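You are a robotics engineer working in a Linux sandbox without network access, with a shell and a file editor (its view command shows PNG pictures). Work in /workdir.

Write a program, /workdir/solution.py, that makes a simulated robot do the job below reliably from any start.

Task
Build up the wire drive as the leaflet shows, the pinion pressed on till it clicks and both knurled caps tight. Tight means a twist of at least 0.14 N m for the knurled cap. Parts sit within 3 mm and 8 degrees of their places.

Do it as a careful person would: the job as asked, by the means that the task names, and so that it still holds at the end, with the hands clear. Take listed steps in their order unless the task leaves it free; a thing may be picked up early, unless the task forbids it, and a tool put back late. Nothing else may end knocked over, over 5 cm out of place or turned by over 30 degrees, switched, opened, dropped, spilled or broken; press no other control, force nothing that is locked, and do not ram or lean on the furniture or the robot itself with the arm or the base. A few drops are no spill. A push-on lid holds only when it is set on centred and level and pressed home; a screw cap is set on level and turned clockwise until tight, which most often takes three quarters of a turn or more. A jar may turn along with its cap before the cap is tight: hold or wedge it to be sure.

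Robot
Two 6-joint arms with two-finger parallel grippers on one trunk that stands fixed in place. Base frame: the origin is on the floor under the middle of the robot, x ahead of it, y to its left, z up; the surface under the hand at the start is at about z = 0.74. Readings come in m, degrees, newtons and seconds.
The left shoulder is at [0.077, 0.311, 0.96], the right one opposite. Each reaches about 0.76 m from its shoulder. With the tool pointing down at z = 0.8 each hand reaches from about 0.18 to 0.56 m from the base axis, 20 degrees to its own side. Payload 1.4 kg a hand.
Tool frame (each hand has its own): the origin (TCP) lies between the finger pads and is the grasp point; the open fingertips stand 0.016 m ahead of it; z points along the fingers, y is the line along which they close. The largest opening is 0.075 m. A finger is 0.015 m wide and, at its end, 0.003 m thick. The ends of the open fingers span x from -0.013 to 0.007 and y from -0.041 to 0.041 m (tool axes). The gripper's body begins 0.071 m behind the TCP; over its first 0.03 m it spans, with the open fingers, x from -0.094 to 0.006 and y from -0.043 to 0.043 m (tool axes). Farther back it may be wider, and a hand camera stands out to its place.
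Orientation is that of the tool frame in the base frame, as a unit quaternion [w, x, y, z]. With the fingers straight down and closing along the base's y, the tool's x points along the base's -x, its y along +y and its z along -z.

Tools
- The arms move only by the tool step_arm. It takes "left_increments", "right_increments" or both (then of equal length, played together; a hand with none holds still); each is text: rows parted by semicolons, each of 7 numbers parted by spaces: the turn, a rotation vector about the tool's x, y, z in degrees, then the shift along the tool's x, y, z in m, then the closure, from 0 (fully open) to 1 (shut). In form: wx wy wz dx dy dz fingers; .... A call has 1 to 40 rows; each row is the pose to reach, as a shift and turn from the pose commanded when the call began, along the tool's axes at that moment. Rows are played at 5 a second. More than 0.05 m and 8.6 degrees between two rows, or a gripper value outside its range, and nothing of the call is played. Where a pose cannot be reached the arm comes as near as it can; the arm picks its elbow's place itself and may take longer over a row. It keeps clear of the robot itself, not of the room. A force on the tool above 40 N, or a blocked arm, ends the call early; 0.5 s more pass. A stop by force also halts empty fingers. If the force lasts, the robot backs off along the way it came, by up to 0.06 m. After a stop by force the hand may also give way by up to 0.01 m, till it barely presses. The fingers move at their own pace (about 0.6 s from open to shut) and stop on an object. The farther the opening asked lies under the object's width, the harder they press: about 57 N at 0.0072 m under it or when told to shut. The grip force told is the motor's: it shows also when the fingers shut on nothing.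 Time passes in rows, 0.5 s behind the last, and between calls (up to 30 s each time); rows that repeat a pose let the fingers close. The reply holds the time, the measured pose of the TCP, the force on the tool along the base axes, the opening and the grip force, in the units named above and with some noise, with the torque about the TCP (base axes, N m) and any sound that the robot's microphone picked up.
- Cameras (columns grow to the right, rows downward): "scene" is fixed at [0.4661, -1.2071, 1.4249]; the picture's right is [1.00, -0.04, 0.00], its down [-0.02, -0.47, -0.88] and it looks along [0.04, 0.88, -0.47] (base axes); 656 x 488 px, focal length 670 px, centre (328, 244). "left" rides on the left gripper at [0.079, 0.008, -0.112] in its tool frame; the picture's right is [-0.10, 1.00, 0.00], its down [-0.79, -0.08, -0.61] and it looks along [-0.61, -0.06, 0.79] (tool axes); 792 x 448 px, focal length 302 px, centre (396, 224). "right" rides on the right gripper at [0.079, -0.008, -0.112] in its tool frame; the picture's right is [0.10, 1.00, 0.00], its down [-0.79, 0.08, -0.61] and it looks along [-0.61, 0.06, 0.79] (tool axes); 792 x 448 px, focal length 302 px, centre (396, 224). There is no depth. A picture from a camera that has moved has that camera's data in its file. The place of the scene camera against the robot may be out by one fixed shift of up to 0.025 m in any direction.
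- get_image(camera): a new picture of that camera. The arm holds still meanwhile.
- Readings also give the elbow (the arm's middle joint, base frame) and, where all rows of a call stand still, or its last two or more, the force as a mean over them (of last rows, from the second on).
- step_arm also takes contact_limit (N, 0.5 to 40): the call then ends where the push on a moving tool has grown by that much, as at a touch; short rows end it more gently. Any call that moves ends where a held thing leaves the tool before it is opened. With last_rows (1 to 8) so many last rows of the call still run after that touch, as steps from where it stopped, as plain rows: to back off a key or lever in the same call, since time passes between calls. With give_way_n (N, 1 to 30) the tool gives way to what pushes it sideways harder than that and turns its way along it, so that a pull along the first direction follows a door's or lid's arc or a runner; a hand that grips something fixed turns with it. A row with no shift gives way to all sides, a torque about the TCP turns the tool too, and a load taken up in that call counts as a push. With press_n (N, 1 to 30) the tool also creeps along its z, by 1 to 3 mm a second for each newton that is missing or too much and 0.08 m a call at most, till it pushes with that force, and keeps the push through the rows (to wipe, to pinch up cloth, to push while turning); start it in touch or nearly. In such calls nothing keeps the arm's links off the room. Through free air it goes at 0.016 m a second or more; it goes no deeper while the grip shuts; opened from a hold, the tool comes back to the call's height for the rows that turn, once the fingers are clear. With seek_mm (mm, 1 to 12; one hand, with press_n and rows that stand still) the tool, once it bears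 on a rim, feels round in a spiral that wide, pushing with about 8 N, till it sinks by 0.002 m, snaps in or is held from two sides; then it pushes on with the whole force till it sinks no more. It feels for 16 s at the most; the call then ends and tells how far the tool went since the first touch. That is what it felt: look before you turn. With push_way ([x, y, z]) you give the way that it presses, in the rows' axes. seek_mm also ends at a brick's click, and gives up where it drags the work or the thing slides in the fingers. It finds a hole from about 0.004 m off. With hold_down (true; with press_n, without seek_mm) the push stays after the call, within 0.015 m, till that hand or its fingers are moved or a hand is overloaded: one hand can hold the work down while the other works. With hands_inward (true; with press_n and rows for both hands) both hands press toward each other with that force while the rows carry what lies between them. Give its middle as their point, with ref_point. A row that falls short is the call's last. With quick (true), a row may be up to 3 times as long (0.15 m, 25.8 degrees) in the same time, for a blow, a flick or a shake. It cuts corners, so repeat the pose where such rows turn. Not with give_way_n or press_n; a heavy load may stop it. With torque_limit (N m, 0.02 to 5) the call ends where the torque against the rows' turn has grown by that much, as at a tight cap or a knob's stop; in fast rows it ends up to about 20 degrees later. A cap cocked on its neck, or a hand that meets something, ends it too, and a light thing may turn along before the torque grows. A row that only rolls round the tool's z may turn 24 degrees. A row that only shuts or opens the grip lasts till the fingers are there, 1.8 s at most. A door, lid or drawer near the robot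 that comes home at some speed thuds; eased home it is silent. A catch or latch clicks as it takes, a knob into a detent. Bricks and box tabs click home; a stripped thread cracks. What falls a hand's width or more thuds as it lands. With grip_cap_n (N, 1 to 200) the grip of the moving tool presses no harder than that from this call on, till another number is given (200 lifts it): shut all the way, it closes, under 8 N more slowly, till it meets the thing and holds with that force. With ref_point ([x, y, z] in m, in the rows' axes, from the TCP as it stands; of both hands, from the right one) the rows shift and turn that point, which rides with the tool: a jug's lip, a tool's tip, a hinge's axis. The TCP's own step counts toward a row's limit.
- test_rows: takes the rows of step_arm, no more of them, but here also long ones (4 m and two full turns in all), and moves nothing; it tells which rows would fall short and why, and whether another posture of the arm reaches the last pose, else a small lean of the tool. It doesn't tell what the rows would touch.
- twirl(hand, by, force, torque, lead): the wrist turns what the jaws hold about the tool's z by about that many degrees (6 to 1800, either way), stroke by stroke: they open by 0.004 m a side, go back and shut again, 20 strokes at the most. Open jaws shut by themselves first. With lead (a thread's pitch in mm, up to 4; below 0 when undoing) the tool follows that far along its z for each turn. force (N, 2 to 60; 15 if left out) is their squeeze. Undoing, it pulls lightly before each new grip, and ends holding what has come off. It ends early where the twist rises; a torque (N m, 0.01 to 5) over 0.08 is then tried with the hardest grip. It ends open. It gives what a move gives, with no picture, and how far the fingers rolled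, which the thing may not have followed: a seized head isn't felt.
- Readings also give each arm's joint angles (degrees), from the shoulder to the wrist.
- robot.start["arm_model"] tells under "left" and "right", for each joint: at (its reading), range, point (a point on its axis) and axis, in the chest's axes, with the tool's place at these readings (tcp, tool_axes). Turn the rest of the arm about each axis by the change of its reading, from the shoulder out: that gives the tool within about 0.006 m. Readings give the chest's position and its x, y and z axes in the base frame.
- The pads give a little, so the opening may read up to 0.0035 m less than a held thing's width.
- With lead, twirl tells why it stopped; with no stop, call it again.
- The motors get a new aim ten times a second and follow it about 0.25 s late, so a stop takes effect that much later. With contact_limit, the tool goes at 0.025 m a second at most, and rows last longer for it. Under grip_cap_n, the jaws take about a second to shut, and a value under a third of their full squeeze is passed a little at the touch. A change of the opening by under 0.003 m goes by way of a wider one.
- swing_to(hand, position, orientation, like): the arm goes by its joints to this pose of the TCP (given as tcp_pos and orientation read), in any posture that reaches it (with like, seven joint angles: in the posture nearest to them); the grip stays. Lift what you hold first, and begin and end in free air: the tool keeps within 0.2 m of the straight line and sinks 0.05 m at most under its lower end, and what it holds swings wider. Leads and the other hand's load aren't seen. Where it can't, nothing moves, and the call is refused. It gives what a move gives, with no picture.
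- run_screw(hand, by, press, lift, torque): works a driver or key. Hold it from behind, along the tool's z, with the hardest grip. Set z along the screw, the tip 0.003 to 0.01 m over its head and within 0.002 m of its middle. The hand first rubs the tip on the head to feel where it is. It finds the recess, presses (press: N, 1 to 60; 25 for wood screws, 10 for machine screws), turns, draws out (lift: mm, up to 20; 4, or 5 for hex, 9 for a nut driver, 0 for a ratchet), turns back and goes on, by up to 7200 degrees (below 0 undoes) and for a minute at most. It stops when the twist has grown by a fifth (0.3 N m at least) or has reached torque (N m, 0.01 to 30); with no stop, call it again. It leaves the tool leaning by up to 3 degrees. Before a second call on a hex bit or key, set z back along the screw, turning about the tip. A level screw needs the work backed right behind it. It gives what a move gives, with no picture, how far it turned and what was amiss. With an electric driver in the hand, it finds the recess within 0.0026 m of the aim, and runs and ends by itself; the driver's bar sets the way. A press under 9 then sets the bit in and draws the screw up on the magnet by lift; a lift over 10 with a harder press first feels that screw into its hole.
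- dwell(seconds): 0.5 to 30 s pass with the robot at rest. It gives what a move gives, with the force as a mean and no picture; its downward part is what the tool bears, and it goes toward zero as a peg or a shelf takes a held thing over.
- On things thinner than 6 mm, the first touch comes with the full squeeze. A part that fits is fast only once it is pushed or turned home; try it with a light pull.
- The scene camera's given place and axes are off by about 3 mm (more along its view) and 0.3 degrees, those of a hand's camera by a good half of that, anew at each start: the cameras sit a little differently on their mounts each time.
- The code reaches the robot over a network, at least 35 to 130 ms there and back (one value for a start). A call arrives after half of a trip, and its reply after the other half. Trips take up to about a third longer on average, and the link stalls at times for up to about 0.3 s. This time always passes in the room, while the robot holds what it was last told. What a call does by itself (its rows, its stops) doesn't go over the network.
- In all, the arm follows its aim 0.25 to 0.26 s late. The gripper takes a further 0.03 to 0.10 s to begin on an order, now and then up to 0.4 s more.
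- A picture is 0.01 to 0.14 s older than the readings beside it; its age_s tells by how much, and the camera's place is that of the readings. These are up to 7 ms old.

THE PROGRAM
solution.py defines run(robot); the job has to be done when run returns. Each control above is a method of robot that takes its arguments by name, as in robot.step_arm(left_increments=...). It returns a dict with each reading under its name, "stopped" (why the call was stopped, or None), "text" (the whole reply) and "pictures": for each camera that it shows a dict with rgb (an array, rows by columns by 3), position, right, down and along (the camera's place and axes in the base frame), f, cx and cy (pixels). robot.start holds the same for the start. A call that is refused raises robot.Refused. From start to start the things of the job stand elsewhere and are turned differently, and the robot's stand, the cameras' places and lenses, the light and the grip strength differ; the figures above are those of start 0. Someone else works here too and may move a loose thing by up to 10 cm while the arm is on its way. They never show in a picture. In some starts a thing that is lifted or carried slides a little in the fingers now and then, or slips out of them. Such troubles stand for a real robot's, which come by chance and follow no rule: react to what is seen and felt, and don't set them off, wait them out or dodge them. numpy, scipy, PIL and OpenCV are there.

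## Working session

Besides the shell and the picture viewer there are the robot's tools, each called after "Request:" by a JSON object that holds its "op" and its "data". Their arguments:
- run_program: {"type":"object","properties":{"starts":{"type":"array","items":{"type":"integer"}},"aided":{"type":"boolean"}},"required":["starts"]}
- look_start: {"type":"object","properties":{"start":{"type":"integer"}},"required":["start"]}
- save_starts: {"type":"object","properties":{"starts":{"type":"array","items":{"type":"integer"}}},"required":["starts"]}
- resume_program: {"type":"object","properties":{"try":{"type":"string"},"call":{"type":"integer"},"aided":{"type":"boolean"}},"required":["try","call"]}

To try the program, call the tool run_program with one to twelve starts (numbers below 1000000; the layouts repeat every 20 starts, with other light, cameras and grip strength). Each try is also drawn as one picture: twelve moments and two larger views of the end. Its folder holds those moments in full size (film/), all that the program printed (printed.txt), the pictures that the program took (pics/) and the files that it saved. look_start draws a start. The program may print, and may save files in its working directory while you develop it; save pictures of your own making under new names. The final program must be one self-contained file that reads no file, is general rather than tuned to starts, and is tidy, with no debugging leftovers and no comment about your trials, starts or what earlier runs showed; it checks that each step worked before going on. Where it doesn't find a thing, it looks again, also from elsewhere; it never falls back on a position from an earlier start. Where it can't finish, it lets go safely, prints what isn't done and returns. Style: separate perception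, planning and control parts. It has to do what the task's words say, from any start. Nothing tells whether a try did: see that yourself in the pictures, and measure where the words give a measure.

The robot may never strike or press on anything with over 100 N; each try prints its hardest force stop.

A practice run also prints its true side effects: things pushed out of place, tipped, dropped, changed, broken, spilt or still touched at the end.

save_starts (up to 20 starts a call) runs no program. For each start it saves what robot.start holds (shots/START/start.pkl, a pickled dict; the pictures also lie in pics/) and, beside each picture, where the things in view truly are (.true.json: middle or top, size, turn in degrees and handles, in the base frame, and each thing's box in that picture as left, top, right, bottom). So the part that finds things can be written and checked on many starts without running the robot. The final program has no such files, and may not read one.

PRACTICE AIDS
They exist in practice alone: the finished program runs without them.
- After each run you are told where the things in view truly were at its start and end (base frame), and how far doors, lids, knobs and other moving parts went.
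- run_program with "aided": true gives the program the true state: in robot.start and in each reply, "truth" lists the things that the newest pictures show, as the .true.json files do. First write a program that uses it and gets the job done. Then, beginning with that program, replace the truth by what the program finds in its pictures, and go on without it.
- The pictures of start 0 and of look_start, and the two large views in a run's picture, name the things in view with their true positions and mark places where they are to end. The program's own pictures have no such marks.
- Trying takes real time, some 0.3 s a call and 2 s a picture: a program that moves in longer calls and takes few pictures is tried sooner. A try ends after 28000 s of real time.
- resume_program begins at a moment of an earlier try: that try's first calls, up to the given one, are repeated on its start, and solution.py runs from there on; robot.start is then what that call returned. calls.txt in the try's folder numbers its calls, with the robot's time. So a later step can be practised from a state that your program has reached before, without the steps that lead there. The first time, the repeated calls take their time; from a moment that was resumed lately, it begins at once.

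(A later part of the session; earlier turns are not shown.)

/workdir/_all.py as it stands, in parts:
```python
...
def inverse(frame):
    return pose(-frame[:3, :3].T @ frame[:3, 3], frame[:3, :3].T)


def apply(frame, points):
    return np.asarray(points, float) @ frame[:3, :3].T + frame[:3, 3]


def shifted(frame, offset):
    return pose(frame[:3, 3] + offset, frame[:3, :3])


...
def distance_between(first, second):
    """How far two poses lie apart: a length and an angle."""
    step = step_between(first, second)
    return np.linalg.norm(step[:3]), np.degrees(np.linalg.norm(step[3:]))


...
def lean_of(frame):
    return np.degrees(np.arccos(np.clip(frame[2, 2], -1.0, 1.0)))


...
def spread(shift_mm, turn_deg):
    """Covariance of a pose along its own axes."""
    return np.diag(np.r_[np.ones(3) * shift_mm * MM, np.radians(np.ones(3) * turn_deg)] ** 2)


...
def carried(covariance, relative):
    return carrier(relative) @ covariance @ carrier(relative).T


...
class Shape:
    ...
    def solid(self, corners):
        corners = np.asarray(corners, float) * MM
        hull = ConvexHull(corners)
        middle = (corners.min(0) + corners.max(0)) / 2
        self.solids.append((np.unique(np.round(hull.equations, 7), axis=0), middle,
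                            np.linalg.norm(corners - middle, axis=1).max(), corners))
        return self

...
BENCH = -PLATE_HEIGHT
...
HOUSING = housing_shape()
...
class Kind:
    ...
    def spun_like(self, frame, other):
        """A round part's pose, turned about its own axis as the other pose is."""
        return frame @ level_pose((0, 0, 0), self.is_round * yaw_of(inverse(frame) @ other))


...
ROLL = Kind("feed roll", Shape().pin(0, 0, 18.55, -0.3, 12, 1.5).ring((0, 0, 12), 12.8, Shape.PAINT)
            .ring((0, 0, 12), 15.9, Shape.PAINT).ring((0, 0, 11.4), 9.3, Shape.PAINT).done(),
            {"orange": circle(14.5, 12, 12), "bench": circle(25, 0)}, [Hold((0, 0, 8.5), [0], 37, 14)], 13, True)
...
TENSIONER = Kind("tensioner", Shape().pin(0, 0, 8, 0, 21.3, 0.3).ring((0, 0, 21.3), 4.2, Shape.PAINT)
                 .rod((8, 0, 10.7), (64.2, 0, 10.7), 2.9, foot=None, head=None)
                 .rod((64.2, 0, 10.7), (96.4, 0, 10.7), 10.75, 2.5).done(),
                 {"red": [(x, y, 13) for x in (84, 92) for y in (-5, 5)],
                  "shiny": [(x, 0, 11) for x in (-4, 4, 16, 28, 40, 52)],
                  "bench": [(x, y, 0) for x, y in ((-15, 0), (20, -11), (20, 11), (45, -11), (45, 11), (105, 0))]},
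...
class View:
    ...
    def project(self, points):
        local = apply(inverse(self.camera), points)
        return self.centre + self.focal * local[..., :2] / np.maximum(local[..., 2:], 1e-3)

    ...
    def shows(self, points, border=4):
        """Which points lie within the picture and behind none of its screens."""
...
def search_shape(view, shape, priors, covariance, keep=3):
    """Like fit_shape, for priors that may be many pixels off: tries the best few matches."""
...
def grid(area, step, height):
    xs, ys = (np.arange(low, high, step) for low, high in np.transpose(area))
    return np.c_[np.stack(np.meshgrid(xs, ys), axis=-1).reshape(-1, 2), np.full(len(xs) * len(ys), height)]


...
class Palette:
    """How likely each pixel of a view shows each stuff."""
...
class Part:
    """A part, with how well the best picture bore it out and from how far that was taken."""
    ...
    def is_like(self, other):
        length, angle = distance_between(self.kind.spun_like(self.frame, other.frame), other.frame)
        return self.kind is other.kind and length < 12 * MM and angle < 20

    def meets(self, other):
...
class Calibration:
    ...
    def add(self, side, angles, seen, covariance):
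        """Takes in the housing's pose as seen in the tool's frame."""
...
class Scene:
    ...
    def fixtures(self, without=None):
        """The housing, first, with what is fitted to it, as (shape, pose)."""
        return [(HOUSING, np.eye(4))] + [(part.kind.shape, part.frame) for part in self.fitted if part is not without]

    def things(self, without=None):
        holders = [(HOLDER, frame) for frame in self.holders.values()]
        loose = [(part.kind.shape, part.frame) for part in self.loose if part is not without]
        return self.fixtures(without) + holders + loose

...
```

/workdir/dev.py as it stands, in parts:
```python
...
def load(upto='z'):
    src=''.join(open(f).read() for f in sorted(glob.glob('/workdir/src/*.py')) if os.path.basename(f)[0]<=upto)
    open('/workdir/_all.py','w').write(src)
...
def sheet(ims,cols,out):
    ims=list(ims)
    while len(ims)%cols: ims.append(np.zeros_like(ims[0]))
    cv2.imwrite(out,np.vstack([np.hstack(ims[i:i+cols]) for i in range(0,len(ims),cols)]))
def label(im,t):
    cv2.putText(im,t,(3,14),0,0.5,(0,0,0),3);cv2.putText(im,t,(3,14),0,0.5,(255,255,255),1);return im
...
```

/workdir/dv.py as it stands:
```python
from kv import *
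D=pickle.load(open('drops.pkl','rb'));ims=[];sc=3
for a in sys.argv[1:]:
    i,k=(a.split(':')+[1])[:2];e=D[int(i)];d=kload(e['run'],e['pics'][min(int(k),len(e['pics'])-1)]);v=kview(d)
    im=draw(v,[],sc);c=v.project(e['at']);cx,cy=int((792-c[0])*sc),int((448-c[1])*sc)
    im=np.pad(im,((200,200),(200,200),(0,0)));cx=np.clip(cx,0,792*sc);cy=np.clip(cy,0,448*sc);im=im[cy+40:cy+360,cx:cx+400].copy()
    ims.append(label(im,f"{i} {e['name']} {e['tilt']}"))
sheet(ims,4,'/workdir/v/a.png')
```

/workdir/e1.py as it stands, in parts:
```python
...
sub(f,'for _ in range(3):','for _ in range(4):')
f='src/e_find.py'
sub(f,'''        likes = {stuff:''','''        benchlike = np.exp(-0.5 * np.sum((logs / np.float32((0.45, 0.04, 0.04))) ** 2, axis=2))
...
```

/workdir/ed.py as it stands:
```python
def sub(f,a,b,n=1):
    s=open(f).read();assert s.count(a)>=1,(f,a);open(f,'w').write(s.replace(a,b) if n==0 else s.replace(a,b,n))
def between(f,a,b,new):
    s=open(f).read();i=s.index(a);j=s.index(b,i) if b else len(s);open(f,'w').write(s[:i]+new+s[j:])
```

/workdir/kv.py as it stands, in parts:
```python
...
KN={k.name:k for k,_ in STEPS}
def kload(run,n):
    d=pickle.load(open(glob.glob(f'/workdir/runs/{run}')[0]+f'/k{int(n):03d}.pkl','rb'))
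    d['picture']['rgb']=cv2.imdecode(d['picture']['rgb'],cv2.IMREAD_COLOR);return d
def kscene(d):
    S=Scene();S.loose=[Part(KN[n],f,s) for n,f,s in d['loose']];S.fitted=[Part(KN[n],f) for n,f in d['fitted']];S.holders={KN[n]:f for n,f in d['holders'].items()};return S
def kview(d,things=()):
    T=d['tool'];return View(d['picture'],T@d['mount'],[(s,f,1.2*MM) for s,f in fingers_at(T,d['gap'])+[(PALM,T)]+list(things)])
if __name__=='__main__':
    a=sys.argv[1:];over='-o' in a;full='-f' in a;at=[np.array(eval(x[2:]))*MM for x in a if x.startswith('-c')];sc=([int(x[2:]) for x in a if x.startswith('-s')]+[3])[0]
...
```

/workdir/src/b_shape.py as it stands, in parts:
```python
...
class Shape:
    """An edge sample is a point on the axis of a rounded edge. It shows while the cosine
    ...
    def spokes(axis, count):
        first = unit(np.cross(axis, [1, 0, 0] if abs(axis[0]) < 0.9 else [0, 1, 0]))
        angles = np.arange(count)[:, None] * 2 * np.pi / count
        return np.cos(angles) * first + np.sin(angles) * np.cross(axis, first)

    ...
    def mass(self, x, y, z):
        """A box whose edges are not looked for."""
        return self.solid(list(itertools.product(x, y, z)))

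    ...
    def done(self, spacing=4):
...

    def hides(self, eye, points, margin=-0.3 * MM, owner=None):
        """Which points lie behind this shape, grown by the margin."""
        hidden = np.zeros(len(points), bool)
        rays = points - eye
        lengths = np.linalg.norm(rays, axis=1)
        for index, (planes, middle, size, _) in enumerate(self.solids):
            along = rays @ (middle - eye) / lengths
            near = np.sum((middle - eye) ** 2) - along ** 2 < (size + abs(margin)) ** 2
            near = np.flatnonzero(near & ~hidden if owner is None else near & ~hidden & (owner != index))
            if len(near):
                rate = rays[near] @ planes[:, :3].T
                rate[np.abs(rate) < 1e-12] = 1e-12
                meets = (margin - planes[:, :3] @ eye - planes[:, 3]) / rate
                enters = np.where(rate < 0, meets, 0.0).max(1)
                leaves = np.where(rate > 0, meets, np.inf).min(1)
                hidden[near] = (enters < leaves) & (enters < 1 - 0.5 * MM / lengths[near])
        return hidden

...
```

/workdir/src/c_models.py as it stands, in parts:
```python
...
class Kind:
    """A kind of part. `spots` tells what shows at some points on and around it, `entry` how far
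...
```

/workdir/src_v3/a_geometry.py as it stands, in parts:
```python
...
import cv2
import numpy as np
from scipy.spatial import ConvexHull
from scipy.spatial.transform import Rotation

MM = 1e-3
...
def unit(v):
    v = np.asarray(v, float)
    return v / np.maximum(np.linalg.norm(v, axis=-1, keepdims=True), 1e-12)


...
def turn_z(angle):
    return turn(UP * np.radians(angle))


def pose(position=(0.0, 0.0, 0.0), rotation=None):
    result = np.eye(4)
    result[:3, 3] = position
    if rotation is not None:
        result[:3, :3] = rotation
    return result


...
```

```bash
cd /workdir && python - <<'E'
import pickle,numpy as np
D=pickle.load(open('drops.pkl','rb'))
for i,d in enumerate(D): print(i,d['run'][4:],d['name'],np.round(d['at']*1e3).astype(int),round(d['tilt']),round(d['yaw']),len(d['pics']))
E
cat dev2.py; cat t27.py; python t27.py; grep -B12 -A3 "not tight" runs/034_start6/log.txt | cut -c1-220
```

```text
0 start20 pinion [-34 139 -58] 180 21 3
1 start20 drive gear [ -3  77 -54] 134 -44 3
2 start20 drive gear [37 72 11] 0 -127 3
3 start20 feed roll [35 34  6] 180 133 3
4 start20 feed roll [-80  65 -62] 0 -85 3
5 start20 brass wire guide [ -31 -143  -62] 90 -89 3
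6 start20 knurled cap [138 425 -60] 0 -64 4
7 start20 knurled cap [117 144 -60] 0 -92 3
8 start20 inlet pressure arm [ 167 -127  -52] 90 45 2
9 start20 outlet pressure arm [ 135 -199  -52] 90 -138 3
10 start20 tensioner [ -82 -326  -57] 105 -37 4
11 start22 pinion [ 34 -34  12] 111 -46 3
12 start22 drive gear [18 89 11] 0 -75 3
13 start22 drive gear [ 35 184 -45] 0 -118 3
14 start22 feed roll [ 58 105   6] 0 -105 3
15 start22 brass wire guide [11  0  6] 90 -88 3
16 start22 knurled cap [ 33 302 -60] 0 -85 4
17 start22 knurled cap [ 61 212 -60] 0 -110 3
18 start22 inlet pressure arm [  83 -190  -51] 180 86 3
19 start22 outlet pressure arm [ 56 -64  17] 122 -53 3
20 start22 tensioner [  56 -232  -57] 180 8 4
21 start23 pinion [-20  47  10] 0 -110 4
22 start23 drive gear [-20 140 -55] 7 -117 4
23 start23 drive gear [35 36 11] 0 -89 3
24 start23 feed roll [28 24 12] 20 -141 3
25 start23 blue wire guide [ 42 -24  16] 0 -89 3
26 start23 knurled cap [ 67 236 -60] 0 -109 4
27 start23 knurled cap [34 82  8] 0 -115 3
28 start23 inlet pressure arm [144 -54 -50] 49 -85 2
29 start23 outlet pressure arm [ 187 -247  -52] 0 -72 2
30 start23 tensioner [ -8 -20   7] 17 -97 4
31 start23 tensioner [  63 -160  -56] 90 102 3
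32 start27 pinion [-52  91 -58] 0 -115 3
33 start27 drive gear [11 88 11] 0 -81 4
34 start27 drive gear [-55 122 -52] 14 -69 3
35 start27 feed roll [-2 34  6] 0 -120 3
36 start27 feed roll [53 74  6] 0 -97 4
37 start27 brass wire guide [ 23 -28  11] 90 82 4
38 start27 knurled cap [114 246 -55] 90 34 3
39 start27 knurled cap [ 99 137 -60] 0 -94 3
40 start27 inlet pressure arm [ 105 -198  -52] 0 -121 2
41 start27 outlet pressure arm [ 94 -72 -52] 90 -97 2
42 start27 tensioner [ -28 -152  -57] 105 76 4
43 start27 tensioner [  14 -202  -56] 45 -158 4
44 start29 drive gear [-77 249 -57] 0 -129 4
45 start29 feed roll [27 91  6] 0 -100 3
46 start29 feed roll [71 64  6] 0 -114 3
47 start29 brass wire guide [  -4 -139  -52] 0 -90 4
48 start29 knurled cap [ 61 234 -60] 0 -93 4
49 start29 knurled cap [141 262 -60] 180 29 4
50 start29 inlet pressure arm [197 -18 -51] 122 84 1
51 start29 outlet pressure arm [  89 -172  -52] 0 -86 4
52 start29 tensioner [  51 -198  -57] 0 -136 4
53 start29 tensioner [  61 -186  -57] 0 -155 3
54 start31 pinion [-110  -53  -56] 111 89 4
55 start31 drive gear [-116   36  -57] 180 -125 4
56 start31 drive gear [52 97 11] 0 -105 3
57 start31 feed roll [25 77 11] 164 -75 3
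58 start31 feed roll [116 192 -62] 0 -70 3
59 start31 brass wire guide [ 65 -66   6] 90 -90 3
60 start31 knurled cap [ 89 262 -60] 180 -57 4
61 start31 knurled cap [-22 310 -60] 0 -130 4
62 start31 inlet pressure arm [ 103 -204  -51] 180 -19 4
63 start31 outlet pressure arm [  43 -146  -50] 169 -145 4
64 start31 tensioner [  98 -213  -54] 75 179 4
65 start31 tensioner [   7 -175  -57] 105 30 4
from dev import *
np.set_printoptions(precision=1,suppress=True,linewidth=200)
KINDS=dict(pinion=PINION,gear=GEAR,roll=ROLL,cap=CAP,blue=BLUE_GUIDE,brass=BRASS_GUIDE,inlet=INLET_ARM,outlet=OUTLET_ARM,tensioner=TENSIONER)
HTRUE=pose((0.52,-0.05,0.808))
def tframe(t):
    k=[v for n,v in KINDS.items() if n in t['name']][0]
    yaw=0 if k.is_round else t['yaw']+90
    off={INLET_ARM:(0.0122,-0.0292),OUTLET_ARM:(0.0122,0.0292),TENSIONER:(-0.0445,0)}.get(k,(0,0))
    half={PINION:10.3,GEAR:11,ROLL:6,CAP:8.3,BLUE_GUIDE:8.7,BRASS_GUIDE:8.7,INLET_ARM:16.3,OUTLET_ARM:16.3,TENSIONER:11}[k]
    return k,inverse(HTRUE)@level_pose(t['centre'],yaw)@pose((*off,-half*MM))
def tparts(truth): return [Part(*tframe(t)) for t in truth or () if any(n in t['name'] for n in KINDS)]
from kv import *
import re
for f in sorted(glob.glob('runs/0[123]*/log.txt')):
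    L=open(f).read().split('\n');run=f.split('/')[1]
    for i,l in enumerate(L):
        if 'TROUBLE the part slipped' in l:
            step=[x for x in L[:i] if x.startswith('STEP')][-1]
            n=int([x for x in L[:i] if x.startswith('  pic')][-1].split()[1])
            print(run,step[:75],'|',re.search(r'rows \d+',L[i-1])[0],re.findall(r'row \d+',L[i-1]),'pic',n)
            a=kload(run,n);key=a['load'].replace('drive ','')
            for m in (n,n+1,n+2,n+3):
                try:
                    b=kload(run,m)
                except Exception: break
                ts=[t for t in b['truth'] or () if key in t['name']]
                print('     ',m,[(mm(np.array(t['centre'])-(0.52,-0.05,0.808)).tolist(),round(t['yaw']),t.get('tilt')) for t in ts])
print(ts[0])
018_start0 STEP tensioner right hold 1 40 8 yaws -124 0 from [ -45.6 -340.1  -68. ] to | rows 22 ['row 8'] pic 139
      139 [([-67.0, -376.0, -57.0], 145, 2), ([35.0, 67.0, 26.0], -91, 2)]
      140 [([-59.0, -353.0, -57.0], 142, 0), ([35.0, 67.0, 26.0], -91, 2)]
      141 [([-59.0, -353.0, -57.0], 142, 0), ([35.0, 67.0, 26.0], -91, 2)]
      142 [([-59.0, -353.0, -57.0], 142, 0), ([35.0, 67.0, 26.0], -91, 2)]
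020_start17 STEP pinion right hold 0 0 0 yaws 50 -80 from [-137.3   89.1  -68. ] to [-1 | rows 23 ['row 9'] pic 15
      15 [([-137.0, 87.0, -57.0], -94, 0)]
      16 [([-129.0, 80.0, -58.0], -112, 0)]
      17 [([-129.0, 80.0, -58.0], -112, 0)]
      18 [([-129.0, 80.0, -58.0], -112, 0)]
034_start1 STEP feed roll left hold 0 0 35 yaws -20 -40 from [ 44.5 194.7 -68. ] to [  | rows 16 ['row 9'] pic 46
      46 [([45.0, 196.0, -62.0], -94, 0), ([-1.0, 32.0, 15.0], -141, 0)]
      47 [([30.0, 134.0, -59.0], -102, 9), ([-1.0, 32.0, 15.0], -141, 0)]
      48 [([30.0, 134.0, -59.0], -102, 9), ([-1.0, 32.0, 15.0], -141, 0)]
      49 [([30.0, 134.0, -59.0], -102, 9), ([-1.0, 32.0, 15.0], -141, 0)]
034_start14 STEP feed roll right hold 0 0 25 yaws 40 30 from [-79.8 119.8 -68. ] to [ 0 | rows 12 ['row 9'] pic 43
      43 [([-81.0, 124.0, -62.0], -110, 0), ([37.0, 216.0, -62.0], -123, 0)]
      44 [([-80.0, 124.0, -62.0], -106, 0), ([37.0, 216.0, -62.0], -123, 0)]
      45 [([-80.0, 124.0, -62.0], -106, 0), ([37.0, 216.0, -62.0], -123, 0)]
      46 [([-80.0, 124.0, -62.0], -106, 0), ([37.0, 216.0, -62.0], -123, 0)]
034_start15 STEP inlet pressure arm right hold 2 45 30 yaws -4 0 from [ 134.1 -135.5  - | rows 12 ['row 9'] pic 95
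      95 [([126.0, -106.0, -51.0], -97, 0)]
      96 [([82.0, -150.0, -42.0], -171, 90)]
      97 [([82.0, -150.0, -42.0], -171, 90)]
      98 [([82.0, -150.0, -42.0], -171, 90)]
034_start16 STEP feed roll left hold 0 0 35 yaws -20 -40 from [ 57.8 191.3 -68. ] to [  | rows 16 ['row 12'] pic 44
      44 [([58.0, 192.0, -62.0], -76, 0), ([-1.0, 32.0, 15.0], -138, 0)]
      45 [([51.0, 77.0, 6.0], -85, 0), ([-1.0, 32.0, 15.0], -138, 0)]
      46 [([51.0, 77.0, 6.0], -85, 0), ([-1.0, 32.0, 15.0], -138, 0)]
      47 [([51.0, 77.0, 6.0], -85, 0), ([-1.0, 32.0, 15.0], -138, 0)]
034_start6 STEP pinion left hold 0 0 25 yaws -20 -40 from [-52.6 192.2 -68. ] to [-14. | rows 14 ['row 10'] pic 17
      17 [([-52.0, 192.0, -57.0], -129, 0)]
      18 [([-50.0, 107.0, -58.0], -114, 0)]
      19 [([-50.0, 107.0, -58.0], -114, 0)]
      20 [([-50.0, 107.0, -58.0], -114, 0)]
034_start7 STEP drive gear left hold 0 0 25 yaws -10 -40 from [-75.1 308.2 -68. ] to [ | rows 15 ['row 13'] pic 24
      24 [([-159.0, 232.0, -57.0], -54, 0), ([-76.0, 302.0, -57.0], -64, 0)]
      25 [([-159.0, 232.0, -57.0], -54, 0), ([-3.0, 156.0, -57.0], -59, 0)]
      26 [([-159.0, 232.0, -57.0], -54, 0), ([-3.0, 156.0, -57.0], -59, 0)]
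      27 [([-160.0, 233.0, -57.0], -54, 0), ([-3.0, 156.0, -57.0], -59, 0)]
034_start7 STEP feed roll left hold 0 0 35 yaws -10 -40 from [ 60.5 267.1 -68. ] to [  | rows 17 ['row 9'] pic 48
      48 [([0.0, 32.0, 15.0], -136, 0), ([63.0, 268.0, -62.0], -78, 0)]
      49 [([0.0, 32.0, 15.0], -136, 0), ([66.0, 232.0, -62.0], -81, 0)]
      50 [([0.0, 32.0, 15.0], -136, 0), ([66.0, 232.0, -62.0], -81, 0)]
      51 [([0.0, 32.0, 15.0], -136, 0), ([66.0, 232.0, -62.0], -81, 0)]
{'name': 'feed roll', 'centre': [0.52, -0.018, 0.823], 'size': [0.037, 0.037, 0.012], 'yaw': -136.0, 'tilt': 0, 'foot_top_z': [0.817, 0.829]}
    r rows 27  miss [ 0.4 -0.2  1. ] F [-4.4 -2.1 -0.6] T [-1. -4.  0.] gap 40.1 
  at grip [0.4 -0.2 1.0|-0.2 -0.3 -0.4]
    r rows 1 {'grip_cap_n': 18} miss [-0.5  0.3  0.7] F [2.4 0.3 2.5] T [0. 0. 1.] gap 25.2 
    r rows 25 {'torque_limit': 0.22} miss [0.  1.2 0.4] F [2.9 1.1 2.3] T [-2. 11.  4.] gap 25.2 
    r rows 1  miss [0.  1.2 1.2] F [-0.7 -1.4  0.4] T [1. 1. 7.] gap 40.0 
    r rows 27  miss [1.7 0.8 1.4] F [-2.9 -0.7 -0.3] T [-2. -1.  2.] gap 40.0 
  at grip [1.7 0.8 1.4|-0.0 -0.1 -0.2]
    r rows 1 {'contact_limit': 10} miss [-0.7 -0.5 -2.5] F [ 3.5  1.7 -0.5] T [-4. -1. -1.] gap 40.0 
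  at grip [-2.1 -1.1 -3.6|-0.2 0.5 -0.3]
    r rows 1 {'contact_limit': 10} miss [ 1.  -0.6  1.7] F [-3.6 -0.8 -0.6] T [ 0. -1.  1.] gap 40.0 
  at grip [1.6 -0.2 3.7|-0.0 -0.1 -0.4]
    r rows 6  miss [ 1.4 -0.7 -0.3] F [3.2 1.3 0.7] T [ 0.  4. -4.] gap 40.0 
TROUBLE the cap is not tight call 329 t=772 cpu=242
STROKE right 150 call 329 t=772 cpu=243
    r rows 5  miss [-0.5 -0.6 -1.8] F [ 0.9 -0.1 -0.3] T [ 0. -1. -4.] gap 40.0 
  housing 0.70 810 [-0.1 0.2 1.7|-0.0 0.2 0.3]
```

```bash
cd /workdir && export OMP_NUM_THREADS=1 OPENBLAS_NUM_THREADS=1; python dv.py 0 1 2 3 4 5 6 7 8 9 10 11 12 13 14 15
```

```text
(no output)
```

View /workdir/v/a.png

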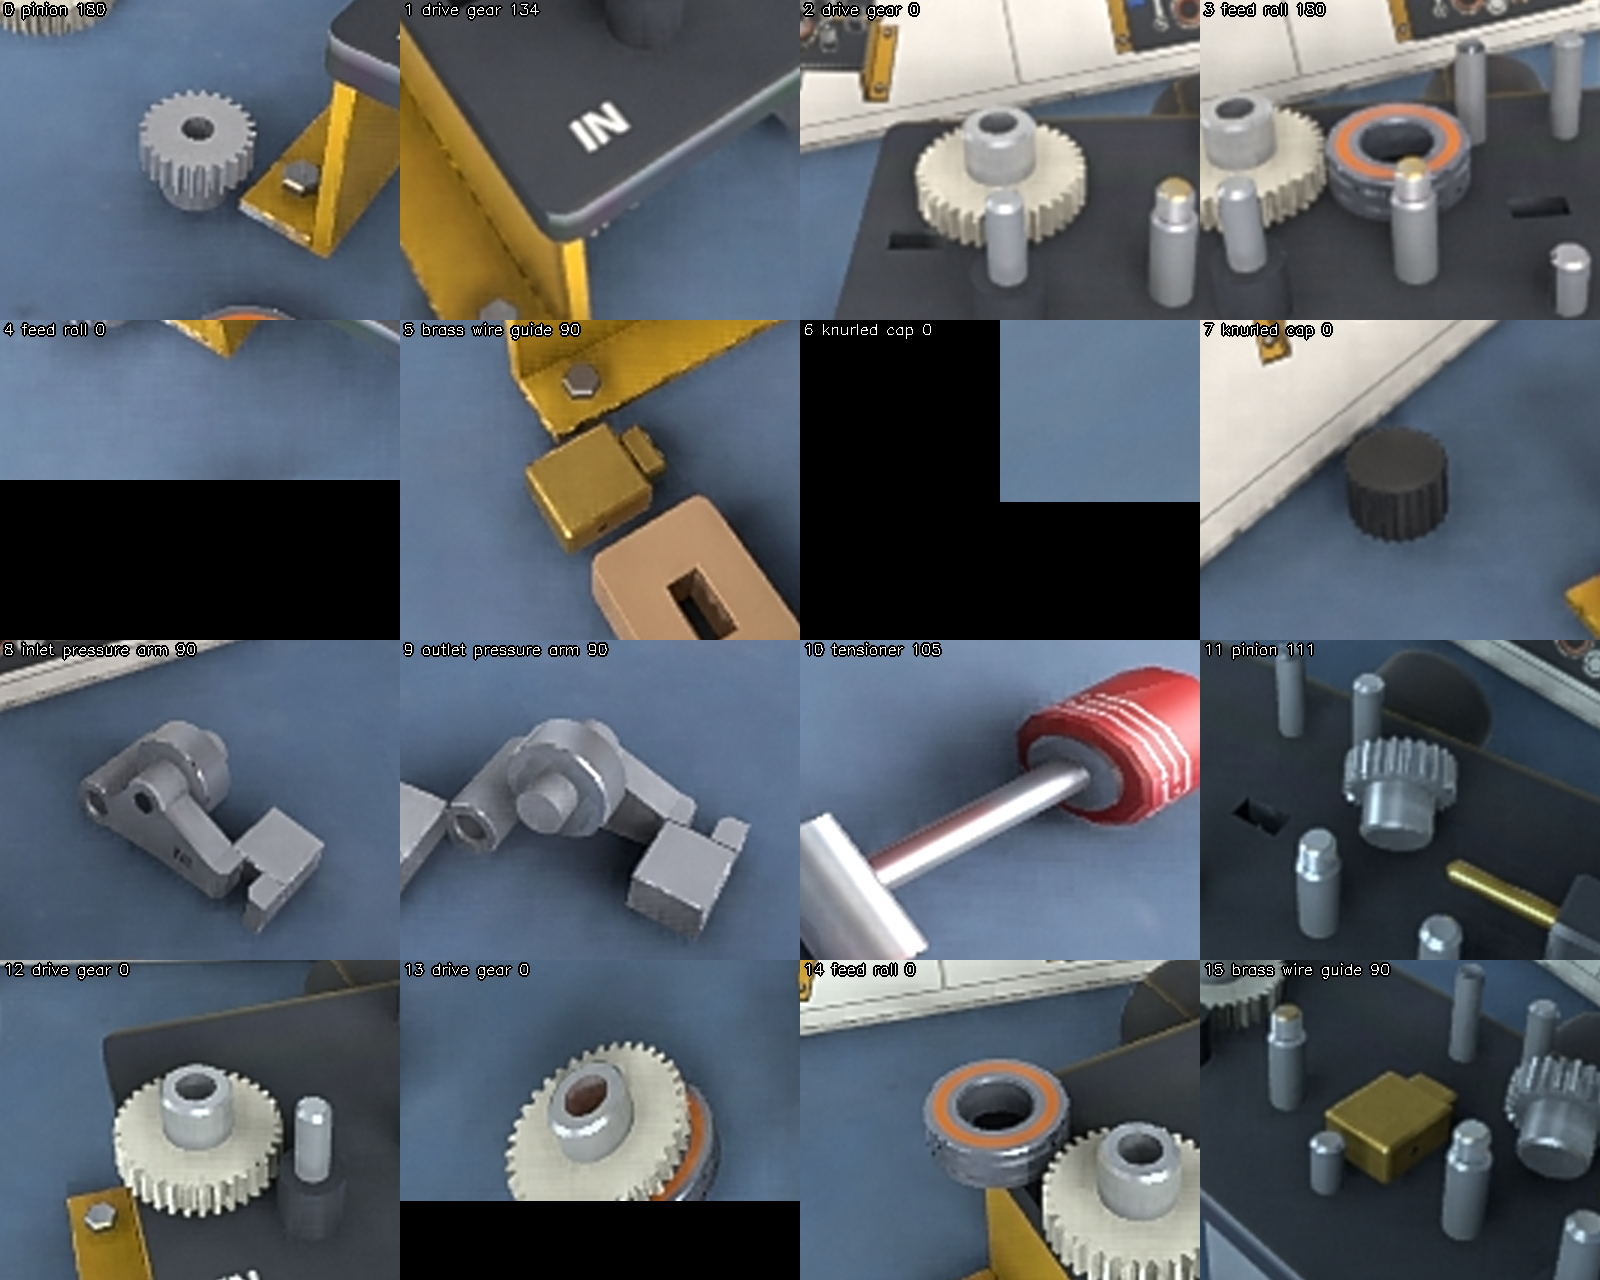

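```bash
cd /workdir && cat > src/e_stray.py <<'E'
# ----------------------------------------------------------------------------
# Perception: finding a part that has fallen and may lie in any pose
# ----------------------------------------------------------------------------

def axes_along(way):
    """A rotation whose z axis points this way."""
    first = Shape.spokes(way, 1)[0]
    return np.transpose([first, np.cross(way, first), way])


def fill(canvas, pixels, value=1):
    cv2.fillConvexPoly(canvas, cv2.convexHull(np.int32(np.clip(pixels, -4000, 4000) * 16)), value, shift=4)


class Templates:
    """A kind's silhouette and edges as seen from all round, as spectra to correlate with a picture.
    Edges are complex numbers of twice their angle."""

    SIDE, RADIUS = 96, 21

    def __init__(self, kind):
        self.shape, self.cell = kind.shape, kind.shape.size / self.RADIUS
        if kind.is_round:
            polar, azimuth = np.linspace(0, np.pi, 17), 0.0
        else:
            polar, azimuth = np.arccos(np.linspace(-1, 1, 260)), np.arange(260) * 2.39996
        ways = np.c_[np.sin(polar) * np.cos(azimuth), np.sin(polar) * np.sin(azimuth), np.cos(polar)]
        self.axes = [axes_along(way) for way in ways]
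        self.spectra = np.conj(fft.rfft2(fft.ifftshift(np.float32([self.drawn(axes) for axes in self.axes]), (2, 3))))

    def drawn(self, axes):
        def flat(points):
            return (points - self.shape.middle) @ axes[:, :2] / self.cell + self.SIDE / 2

        body, edges = np.zeros((self.SIDE, self.SIDE)), np.zeros((self.SIDE, self.SIDE), complex)
        for *_, corners in self.shape.solids:
            fill(body, flat(corners))
        rim = cv2.dilate(body, np.ones((7, 7))) - body
        points, tangents, _ = self.shape.visible_edges(self.shape.middle - 0.3 * axes[:, 2])
        along = tangents @ axes[:, :2] @ (1, 1j)
        for share in np.linspace(-0.4, 0.4, 5):
            columns, rows = np.round(flat(points + share * Shape.SPACING * MM * tangents)).astype(int).T
            np.add.at(edges, (rows, columns), along ** 2 / (np.abs(along) + 1e-9) / (5 * np.abs(along).sum()))
        layers = (body / body.sum() - rim / rim.sum(), EW * edges.real, EW * edges.imag)
        return [cv2.GaussianBlur(layer, (0, 0), 0.7) for layer in layers]

    def matches(self, view, evidence, anchor):
        """The poses around a point that suit the picture best, each after its score. The picture is
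        redrawn as if the level of that point were seen from afar."""
        ray, found = unit(anchor - view.camera[:3, 3]), []
        cells = np.moveaxis(np.mgrid[:2 * self.SIDE, :2 * self.SIDE][::-1], 0, -1) / 2 - 0.25 - self.SIDE / 2
        inner = slice(self.RADIUS + 3, self.SIDE - self.RADIUS - 2)
        for spin in range(0, 360, 10):
            axes = axes_along(ray) @ turn_z(spin)
            steps = self.cell * (axes[:, :2].T - np.outer(axes[2, :2], ray) / ray[2])
            pixels = np.float32(view.project(anchor + cells @ steps))
            colours = view.colours(pixels)
            likeness, novelty = np.moveaxis(cv2.remap(evidence, pixels, None, cv2.INTER_LINEAR), -1, 0)
            right, down = (cv2.Sobel(colours, cv2.CV_32F, *order, scale=0.125) for order in ((1, 0), (0, 1)))
            edges = -np.sum((right + 1j * down) ** 2, axis=2)
            edges *= novelty / (np.abs(edges) + SAT ** 2)
            layers = [cv2.resize(np.float32(layer), None, fx=0.5, fy=0.5, interpolation=cv2.INTER_AREA)
                      for layer in (likeness * novelty, edges.real, edges.imag)]
            scores = fft.irfft2(np.einsum("tlyx,lyx->tyx", self.spectra, fft.rfft2(layers)))[:, inner, inner]
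            for index in np.argsort(-scores.max((1, 2)))[:6]:
                row, column = np.unravel_index(scores[index].argmax(), scores[index].shape)
                middle = anchor + (np.array([column, row]) + inner.start - self.SIDE / 2) @ steps
                frame = pose(middle, axes @ self.axes[index].T) @ pose(-self.shape.middle)
                found.append((scores[index].max(), frame))
        return found

EW, SAT = 1.5, 4.0
E
PYTHONPATH=. python - <<'E'
from ed import *
sub('src/a_geometry.py','import numpy as np\n','import numpy as np\nfrom scipy import fft\n')
sub('src/b_shape.py','''    def hides(self, eye''','''    def visible_edges(self, eye):
        """The point, the tangent and the softness of each sample that the eye sees."""
        points, seen = self.edges(eye)
        seen[seen] = ~self.hides(eye, points[seen], owner=self.owner[seen])
        return points[seen], self.tangents[seen], self.softness[seen]

    def hides(self, eye''')
E
cat > t28.py <<'E'
from kv import *
KN['junk']=Kind('junk',Shape().mass((-14,14),(-14,14),(-10,12)).done(),{},[],0)
D=pickle.load(open('drops.pkl','rb'));ims=[]
for a in sys.argv[1:]:
    i,k=(a.split(':')+[1])[:2];e=D[int(i)];d=kload(e['run'],e['pics'][min(int(k),len(e['pics'])-1)]);v=kview(d);P=Palette(v)
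    cols=dict(bench=(120,60,0),steel=(160,160,160),cream=(200,255,255),black=(0,90,0),orange=(0,140,255),red=(0,0,255),brass=(0,220,220),wood=(60,100,160),blue=(255,120,0))
    m=sum(P.shares[s][...,None]*np.array(c) for s,c in cols.items()).astype(np.uint8)
    c=v.project(e['at']).astype(int);out=[]
    for im in (v.rgb[...,::-1],m):
        im=np.pad(im,((200,200),(200,200),(0,0)));out.append(cv2.resize(im[c[1]+140:c[1]+260,c[0]+135:c[0]+265][::-1,::-1],None,fx=2,fy=2))
    ims.append(label(np.hstack(out),f"{i} {e['name']} {e['tilt']}"))
sheet(ims,3,'/workdir/v/a.png')
E
export OMP_NUM_THREADS=1 OPENBLAS_NUM_THREADS=1; python t28.py 0 2 3 5 7 8 11 15 19 24 25 27 30 38 49
```

```text
(no output)
```

View /workdir/v/a.png

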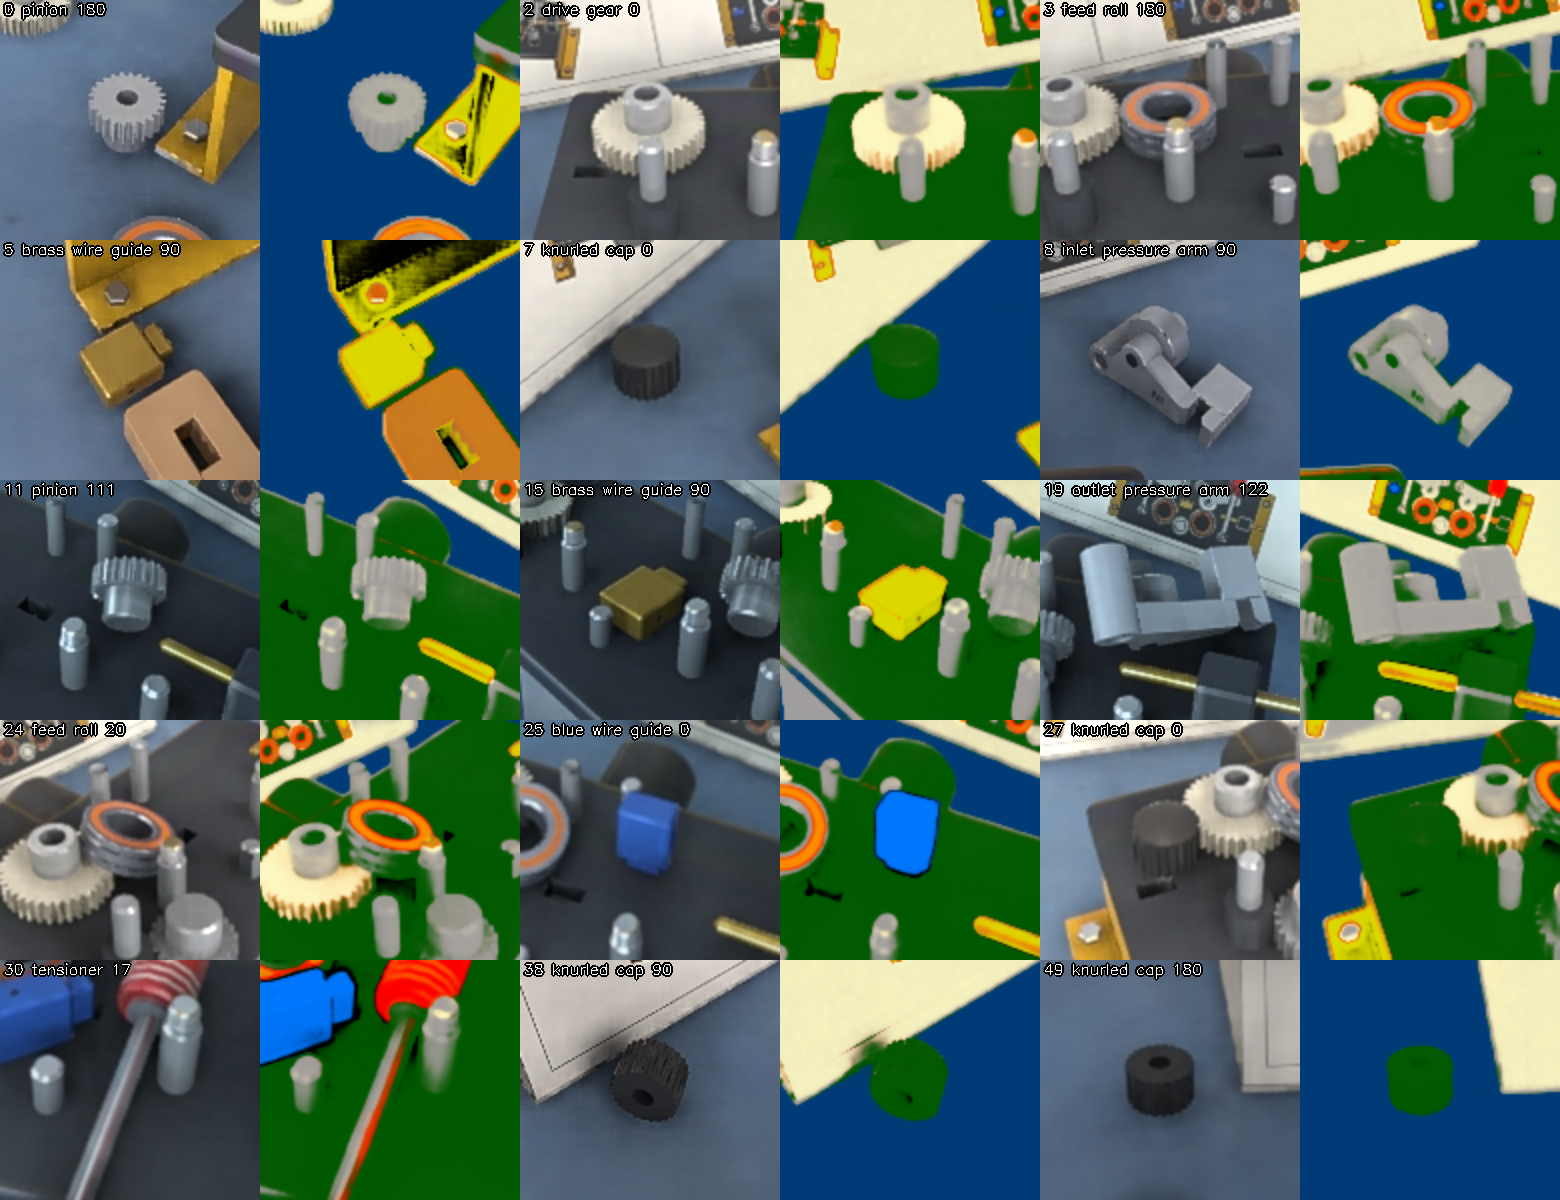

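```bash
cd /workdir && PYTHONPATH=. python - <<'E'
from ed import *
sub('src/e_stray.py','''EW, SAT = 1.5, 4.0
''','''
EW, SAT = 1.5, 4.0


class StrayFinder:
    """Looks for a part of one kind in a view whose screens are the known things."""

    def __init__(self, view, kind):
        self.view, self.kind = view, kind
        shares, slab = Palette(view).shares, HOUSING.solids[0]
        novelty, plate = np.ones((2, *view.rgb.shape[:2]), np.float32)
        solids = [(apply(frame, solid[3]), solid is slab) for shape, frame, _ in view.screens for solid in shape.solids]
        for corners, is_slab in sorted(solids, key=lambda solid: solid[0][:, 2].max()):
            if apply(inverse(view.camera), corners)[:, 2].min() > 0:
                fill(novelty, view.project(corners), 1.0 if is_slab else 0.25)
        fill(plate, view.project(slab[3]), 0.0)
        self.stuff = shares[next(iter(kind.spots))]
        likeness = np.maximum(self.stuff, 0.55 * (1 - shares["bench"] - shares["black"] * (1 - plate)))
        self.evidence = np.dstack([likeness, novelty])

    def anchors(self, area, count):
        """Points over the bench and the plate where the kind's colour shows."""
        step, height = 2.5 * MM, 11 * MM
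        plate = grid(HOUSING.solids[0][3][:, :2].take([0, -1], 0) * 0 + np.array([(-0.045, -0.115), (0.08, 0.115)]), step, height)
        points = np.vstack([grid(area, step, BENCH + height), plate[np.all((plate[:, :2] > area[0]) & (plate[:, :2] < area[1]), axis=1)]])
        points = points[np.linalg.norm(points - self.view.camera[:3, 3], axis=1) < 0.42]
        novel = np.float32(self.stuff * (self.evidence[..., 1] > 0.5))
        blobs = cv2.GaussianBlur(novel, (0, 0), 4) - 0.7 * cv2.blur(novel, (91, 91))
        strength = cv2.remap(blobs, np.float32(self.view.project(points)).reshape(-1, 1, 2)[:32000], None, cv2.INTER_LINEAR) if 0 else sample(blobs, self.view.project(points))
        points = points[np.argsort(-strength)[:np.sum(strength > 0.2)]]
        points, anchors = points[self.view.shows(points)], []
        while len(points) and len(anchors) < count:
            anchors.append(points[0])
            points = points[np.linalg.norm(points - points[0], axis=1) > self.kind.shape.size]
        return anchors

    def grounded(self, frame, ground):
        """The pose slid along the line of sight till the part rests at this height."""
        ray = apply(frame, self.kind.shape.middle) - self.view.camera[:3, 3]
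        return shifted(frame, ray * (ground - apply(frame, self.kind.shape.corners)[:, 2].min()) / ray[2])

    def contrast(self, frame):
        body = np.zeros(self.stuff.shape, np.uint8)
        for *_, corners in self.kind.shape.solids:
            fill(body, self.view.project(apply(frame, corners)))
        rim = cv2.dilate(body, np.ones((11, 11))) - cv2.dilate(body, np.ones((3, 3)))
        likeness, novelty = np.moveaxis(self.evidence, -1, 0)
        return [np.sum(mask * novelty * layer) / (np.sum(mask * novelty) + 1) for mask, layer in ((body, likeness), (rim, self.stuff), (body, novelty))]

    def find(self, area):
        templates, trials, starts, fits = Templates(self.kind), [], [], []
        shape = self.kind.shape
        for anchor in self.anchors(area, 24 if self.kind.is_round else 6):
            trials += [(score, self.grounded(frame, BENCH * (anchor[2] < 0))) for score, frame in templates.matches(self.view, self.evidence, anchor)]
        for score, frame in sorted(trials, key=lambda trial: -trial[0]):
            part = Part(self.kind, frame)
            if len(starts) < 24 and not any(part.is_like(other) for other in starts):
                starts.append(part)
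                fit = search_shape(self.view, shape, [frame], carried(spread(4, 8), pose(-shape.middle)), 2)
                fits.append((score, fit, self.contrast(fit.frame)))
        return fits


def sample(layer, pixels):
    pixels = np.round(pixels).astype(int)
    inside = np.all((pixels >= 0) & (pixels < layer.shape[::-1]), axis=-1)
    return layer[pixels[..., 1] * inside, pixels[..., 0] * inside] * inside
''')
sub('src/e_stray.py','''        strength = cv2.remap(blobs, np.float32(self.view.project(points)).reshape(-1, 1, 2)[:32000], None, cv2.INTER_LINEAR) if 0 else sample(''','''        strength = sample(''')
sub('src/e_stray.py','''HOUSING.solids[0][3][:, :2].take([0, -1], 0) * 0 + ''','')
sub('src/e_find.py','''        length, angle = distance_between(self.kind.spun_like(self.frame, other.frame), other.frame)
        return self.kind is other.kind and length < 12 * MM and angle < 20
''','''        angle = distance_between(self.kind.spun_like(self.frame, other.frame), other.frame)[1]
        return self.kind is other.kind and np.linalg.norm(self.middle - other.middle) < 12 * MM and angle < 20
''')
E
cat > t29.py <<'E'
from kv import *
import _all
KN['junk']=Kind('junk',Shape().mass((-12,12),(-12,12),(-10,10)).done(),{},[],0)
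D=pickle.load(open('drops.pkl','rb'))
def cases(sel=None):
    for i,e in enumerate(D):
        if sel and i not in sel: continue
        for k,n in enumerate(e['pics']):
            d=kload(e['run'],n);S=kscene(d);v=kview(d,S.things());v0=kview(d,S.fixtures()[:1])
            pts=e['at']+np.array(list(itertools.product((-0.01,0,0.01),repeat=3)))*(1,1,0.3)
            dist=np.linalg.norm(e['at']-v.camera[:3,3])
            if v0.shows(pts,12).mean()>0.7 and dist<0.34: yield i,k,e,d,S,v,dist
def right(e,kind,frame):
    t=lean_of(frame);dt=abs(t-e['tilt'])
    if kind in (ROLL,TENSIONER): dt=min(dt,abs(180-t-e['tilt']))
    return np.linalg.norm(apply(frame,kind.shape.middle)-e['at'])<9*MM and dt<12
if __name__=='__main__':
    part=int(sys.argv[1]);out=[]
    for i,k,e,d,S,v,dist in cases(set(range(part,66,2))):
        kind=KN[e['name']];t0=time.time();area=e['at'][:2]+np.array([[-0.1],[0.1]])
        fits=StrayFinder(v,kind).find(area)
        ok=[right(e,kind,f.frame) for s,f,c in fits]
        out.append((i,k,dist,[(s,f.frame,f.score,f.count,c) for s,f,c in fits],ok))
        m=[f.count*(f.score-0.45) for s,f,c in fits];b=int(np.argmax(m)) if fits else None
        print(i,k,e['name'],e['tilt'],'d%.2f'%dist,'t%.1f'%(time.time()-t0),'first ok',ok.index(True) if any(ok) else None,'best',b,ok[b] if fits else None,'%.2f'%fits[b][1].score if fits else '',flush=True)
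    pickle.dump(out,open(f'st{part}.pkl','wb'))
E
export OMP_NUM_THREADS=1 OPENBLAS_NUM_THREADS=1; python -c "import kv"; (python t29.py 0 > t3a.out 2>&1 & sleep 3; python t29.py 1 > t3b.out 2>&1; wait); cat t3a.out t3b.out | sort -n | grep -v True; cat t3a.out t3b.out | grep -c True; head -5 t3a.out
```

```text
Still running in the background as job /tmp/bash_jobs.1000/ced9469c1b60 (pid 8533).
```

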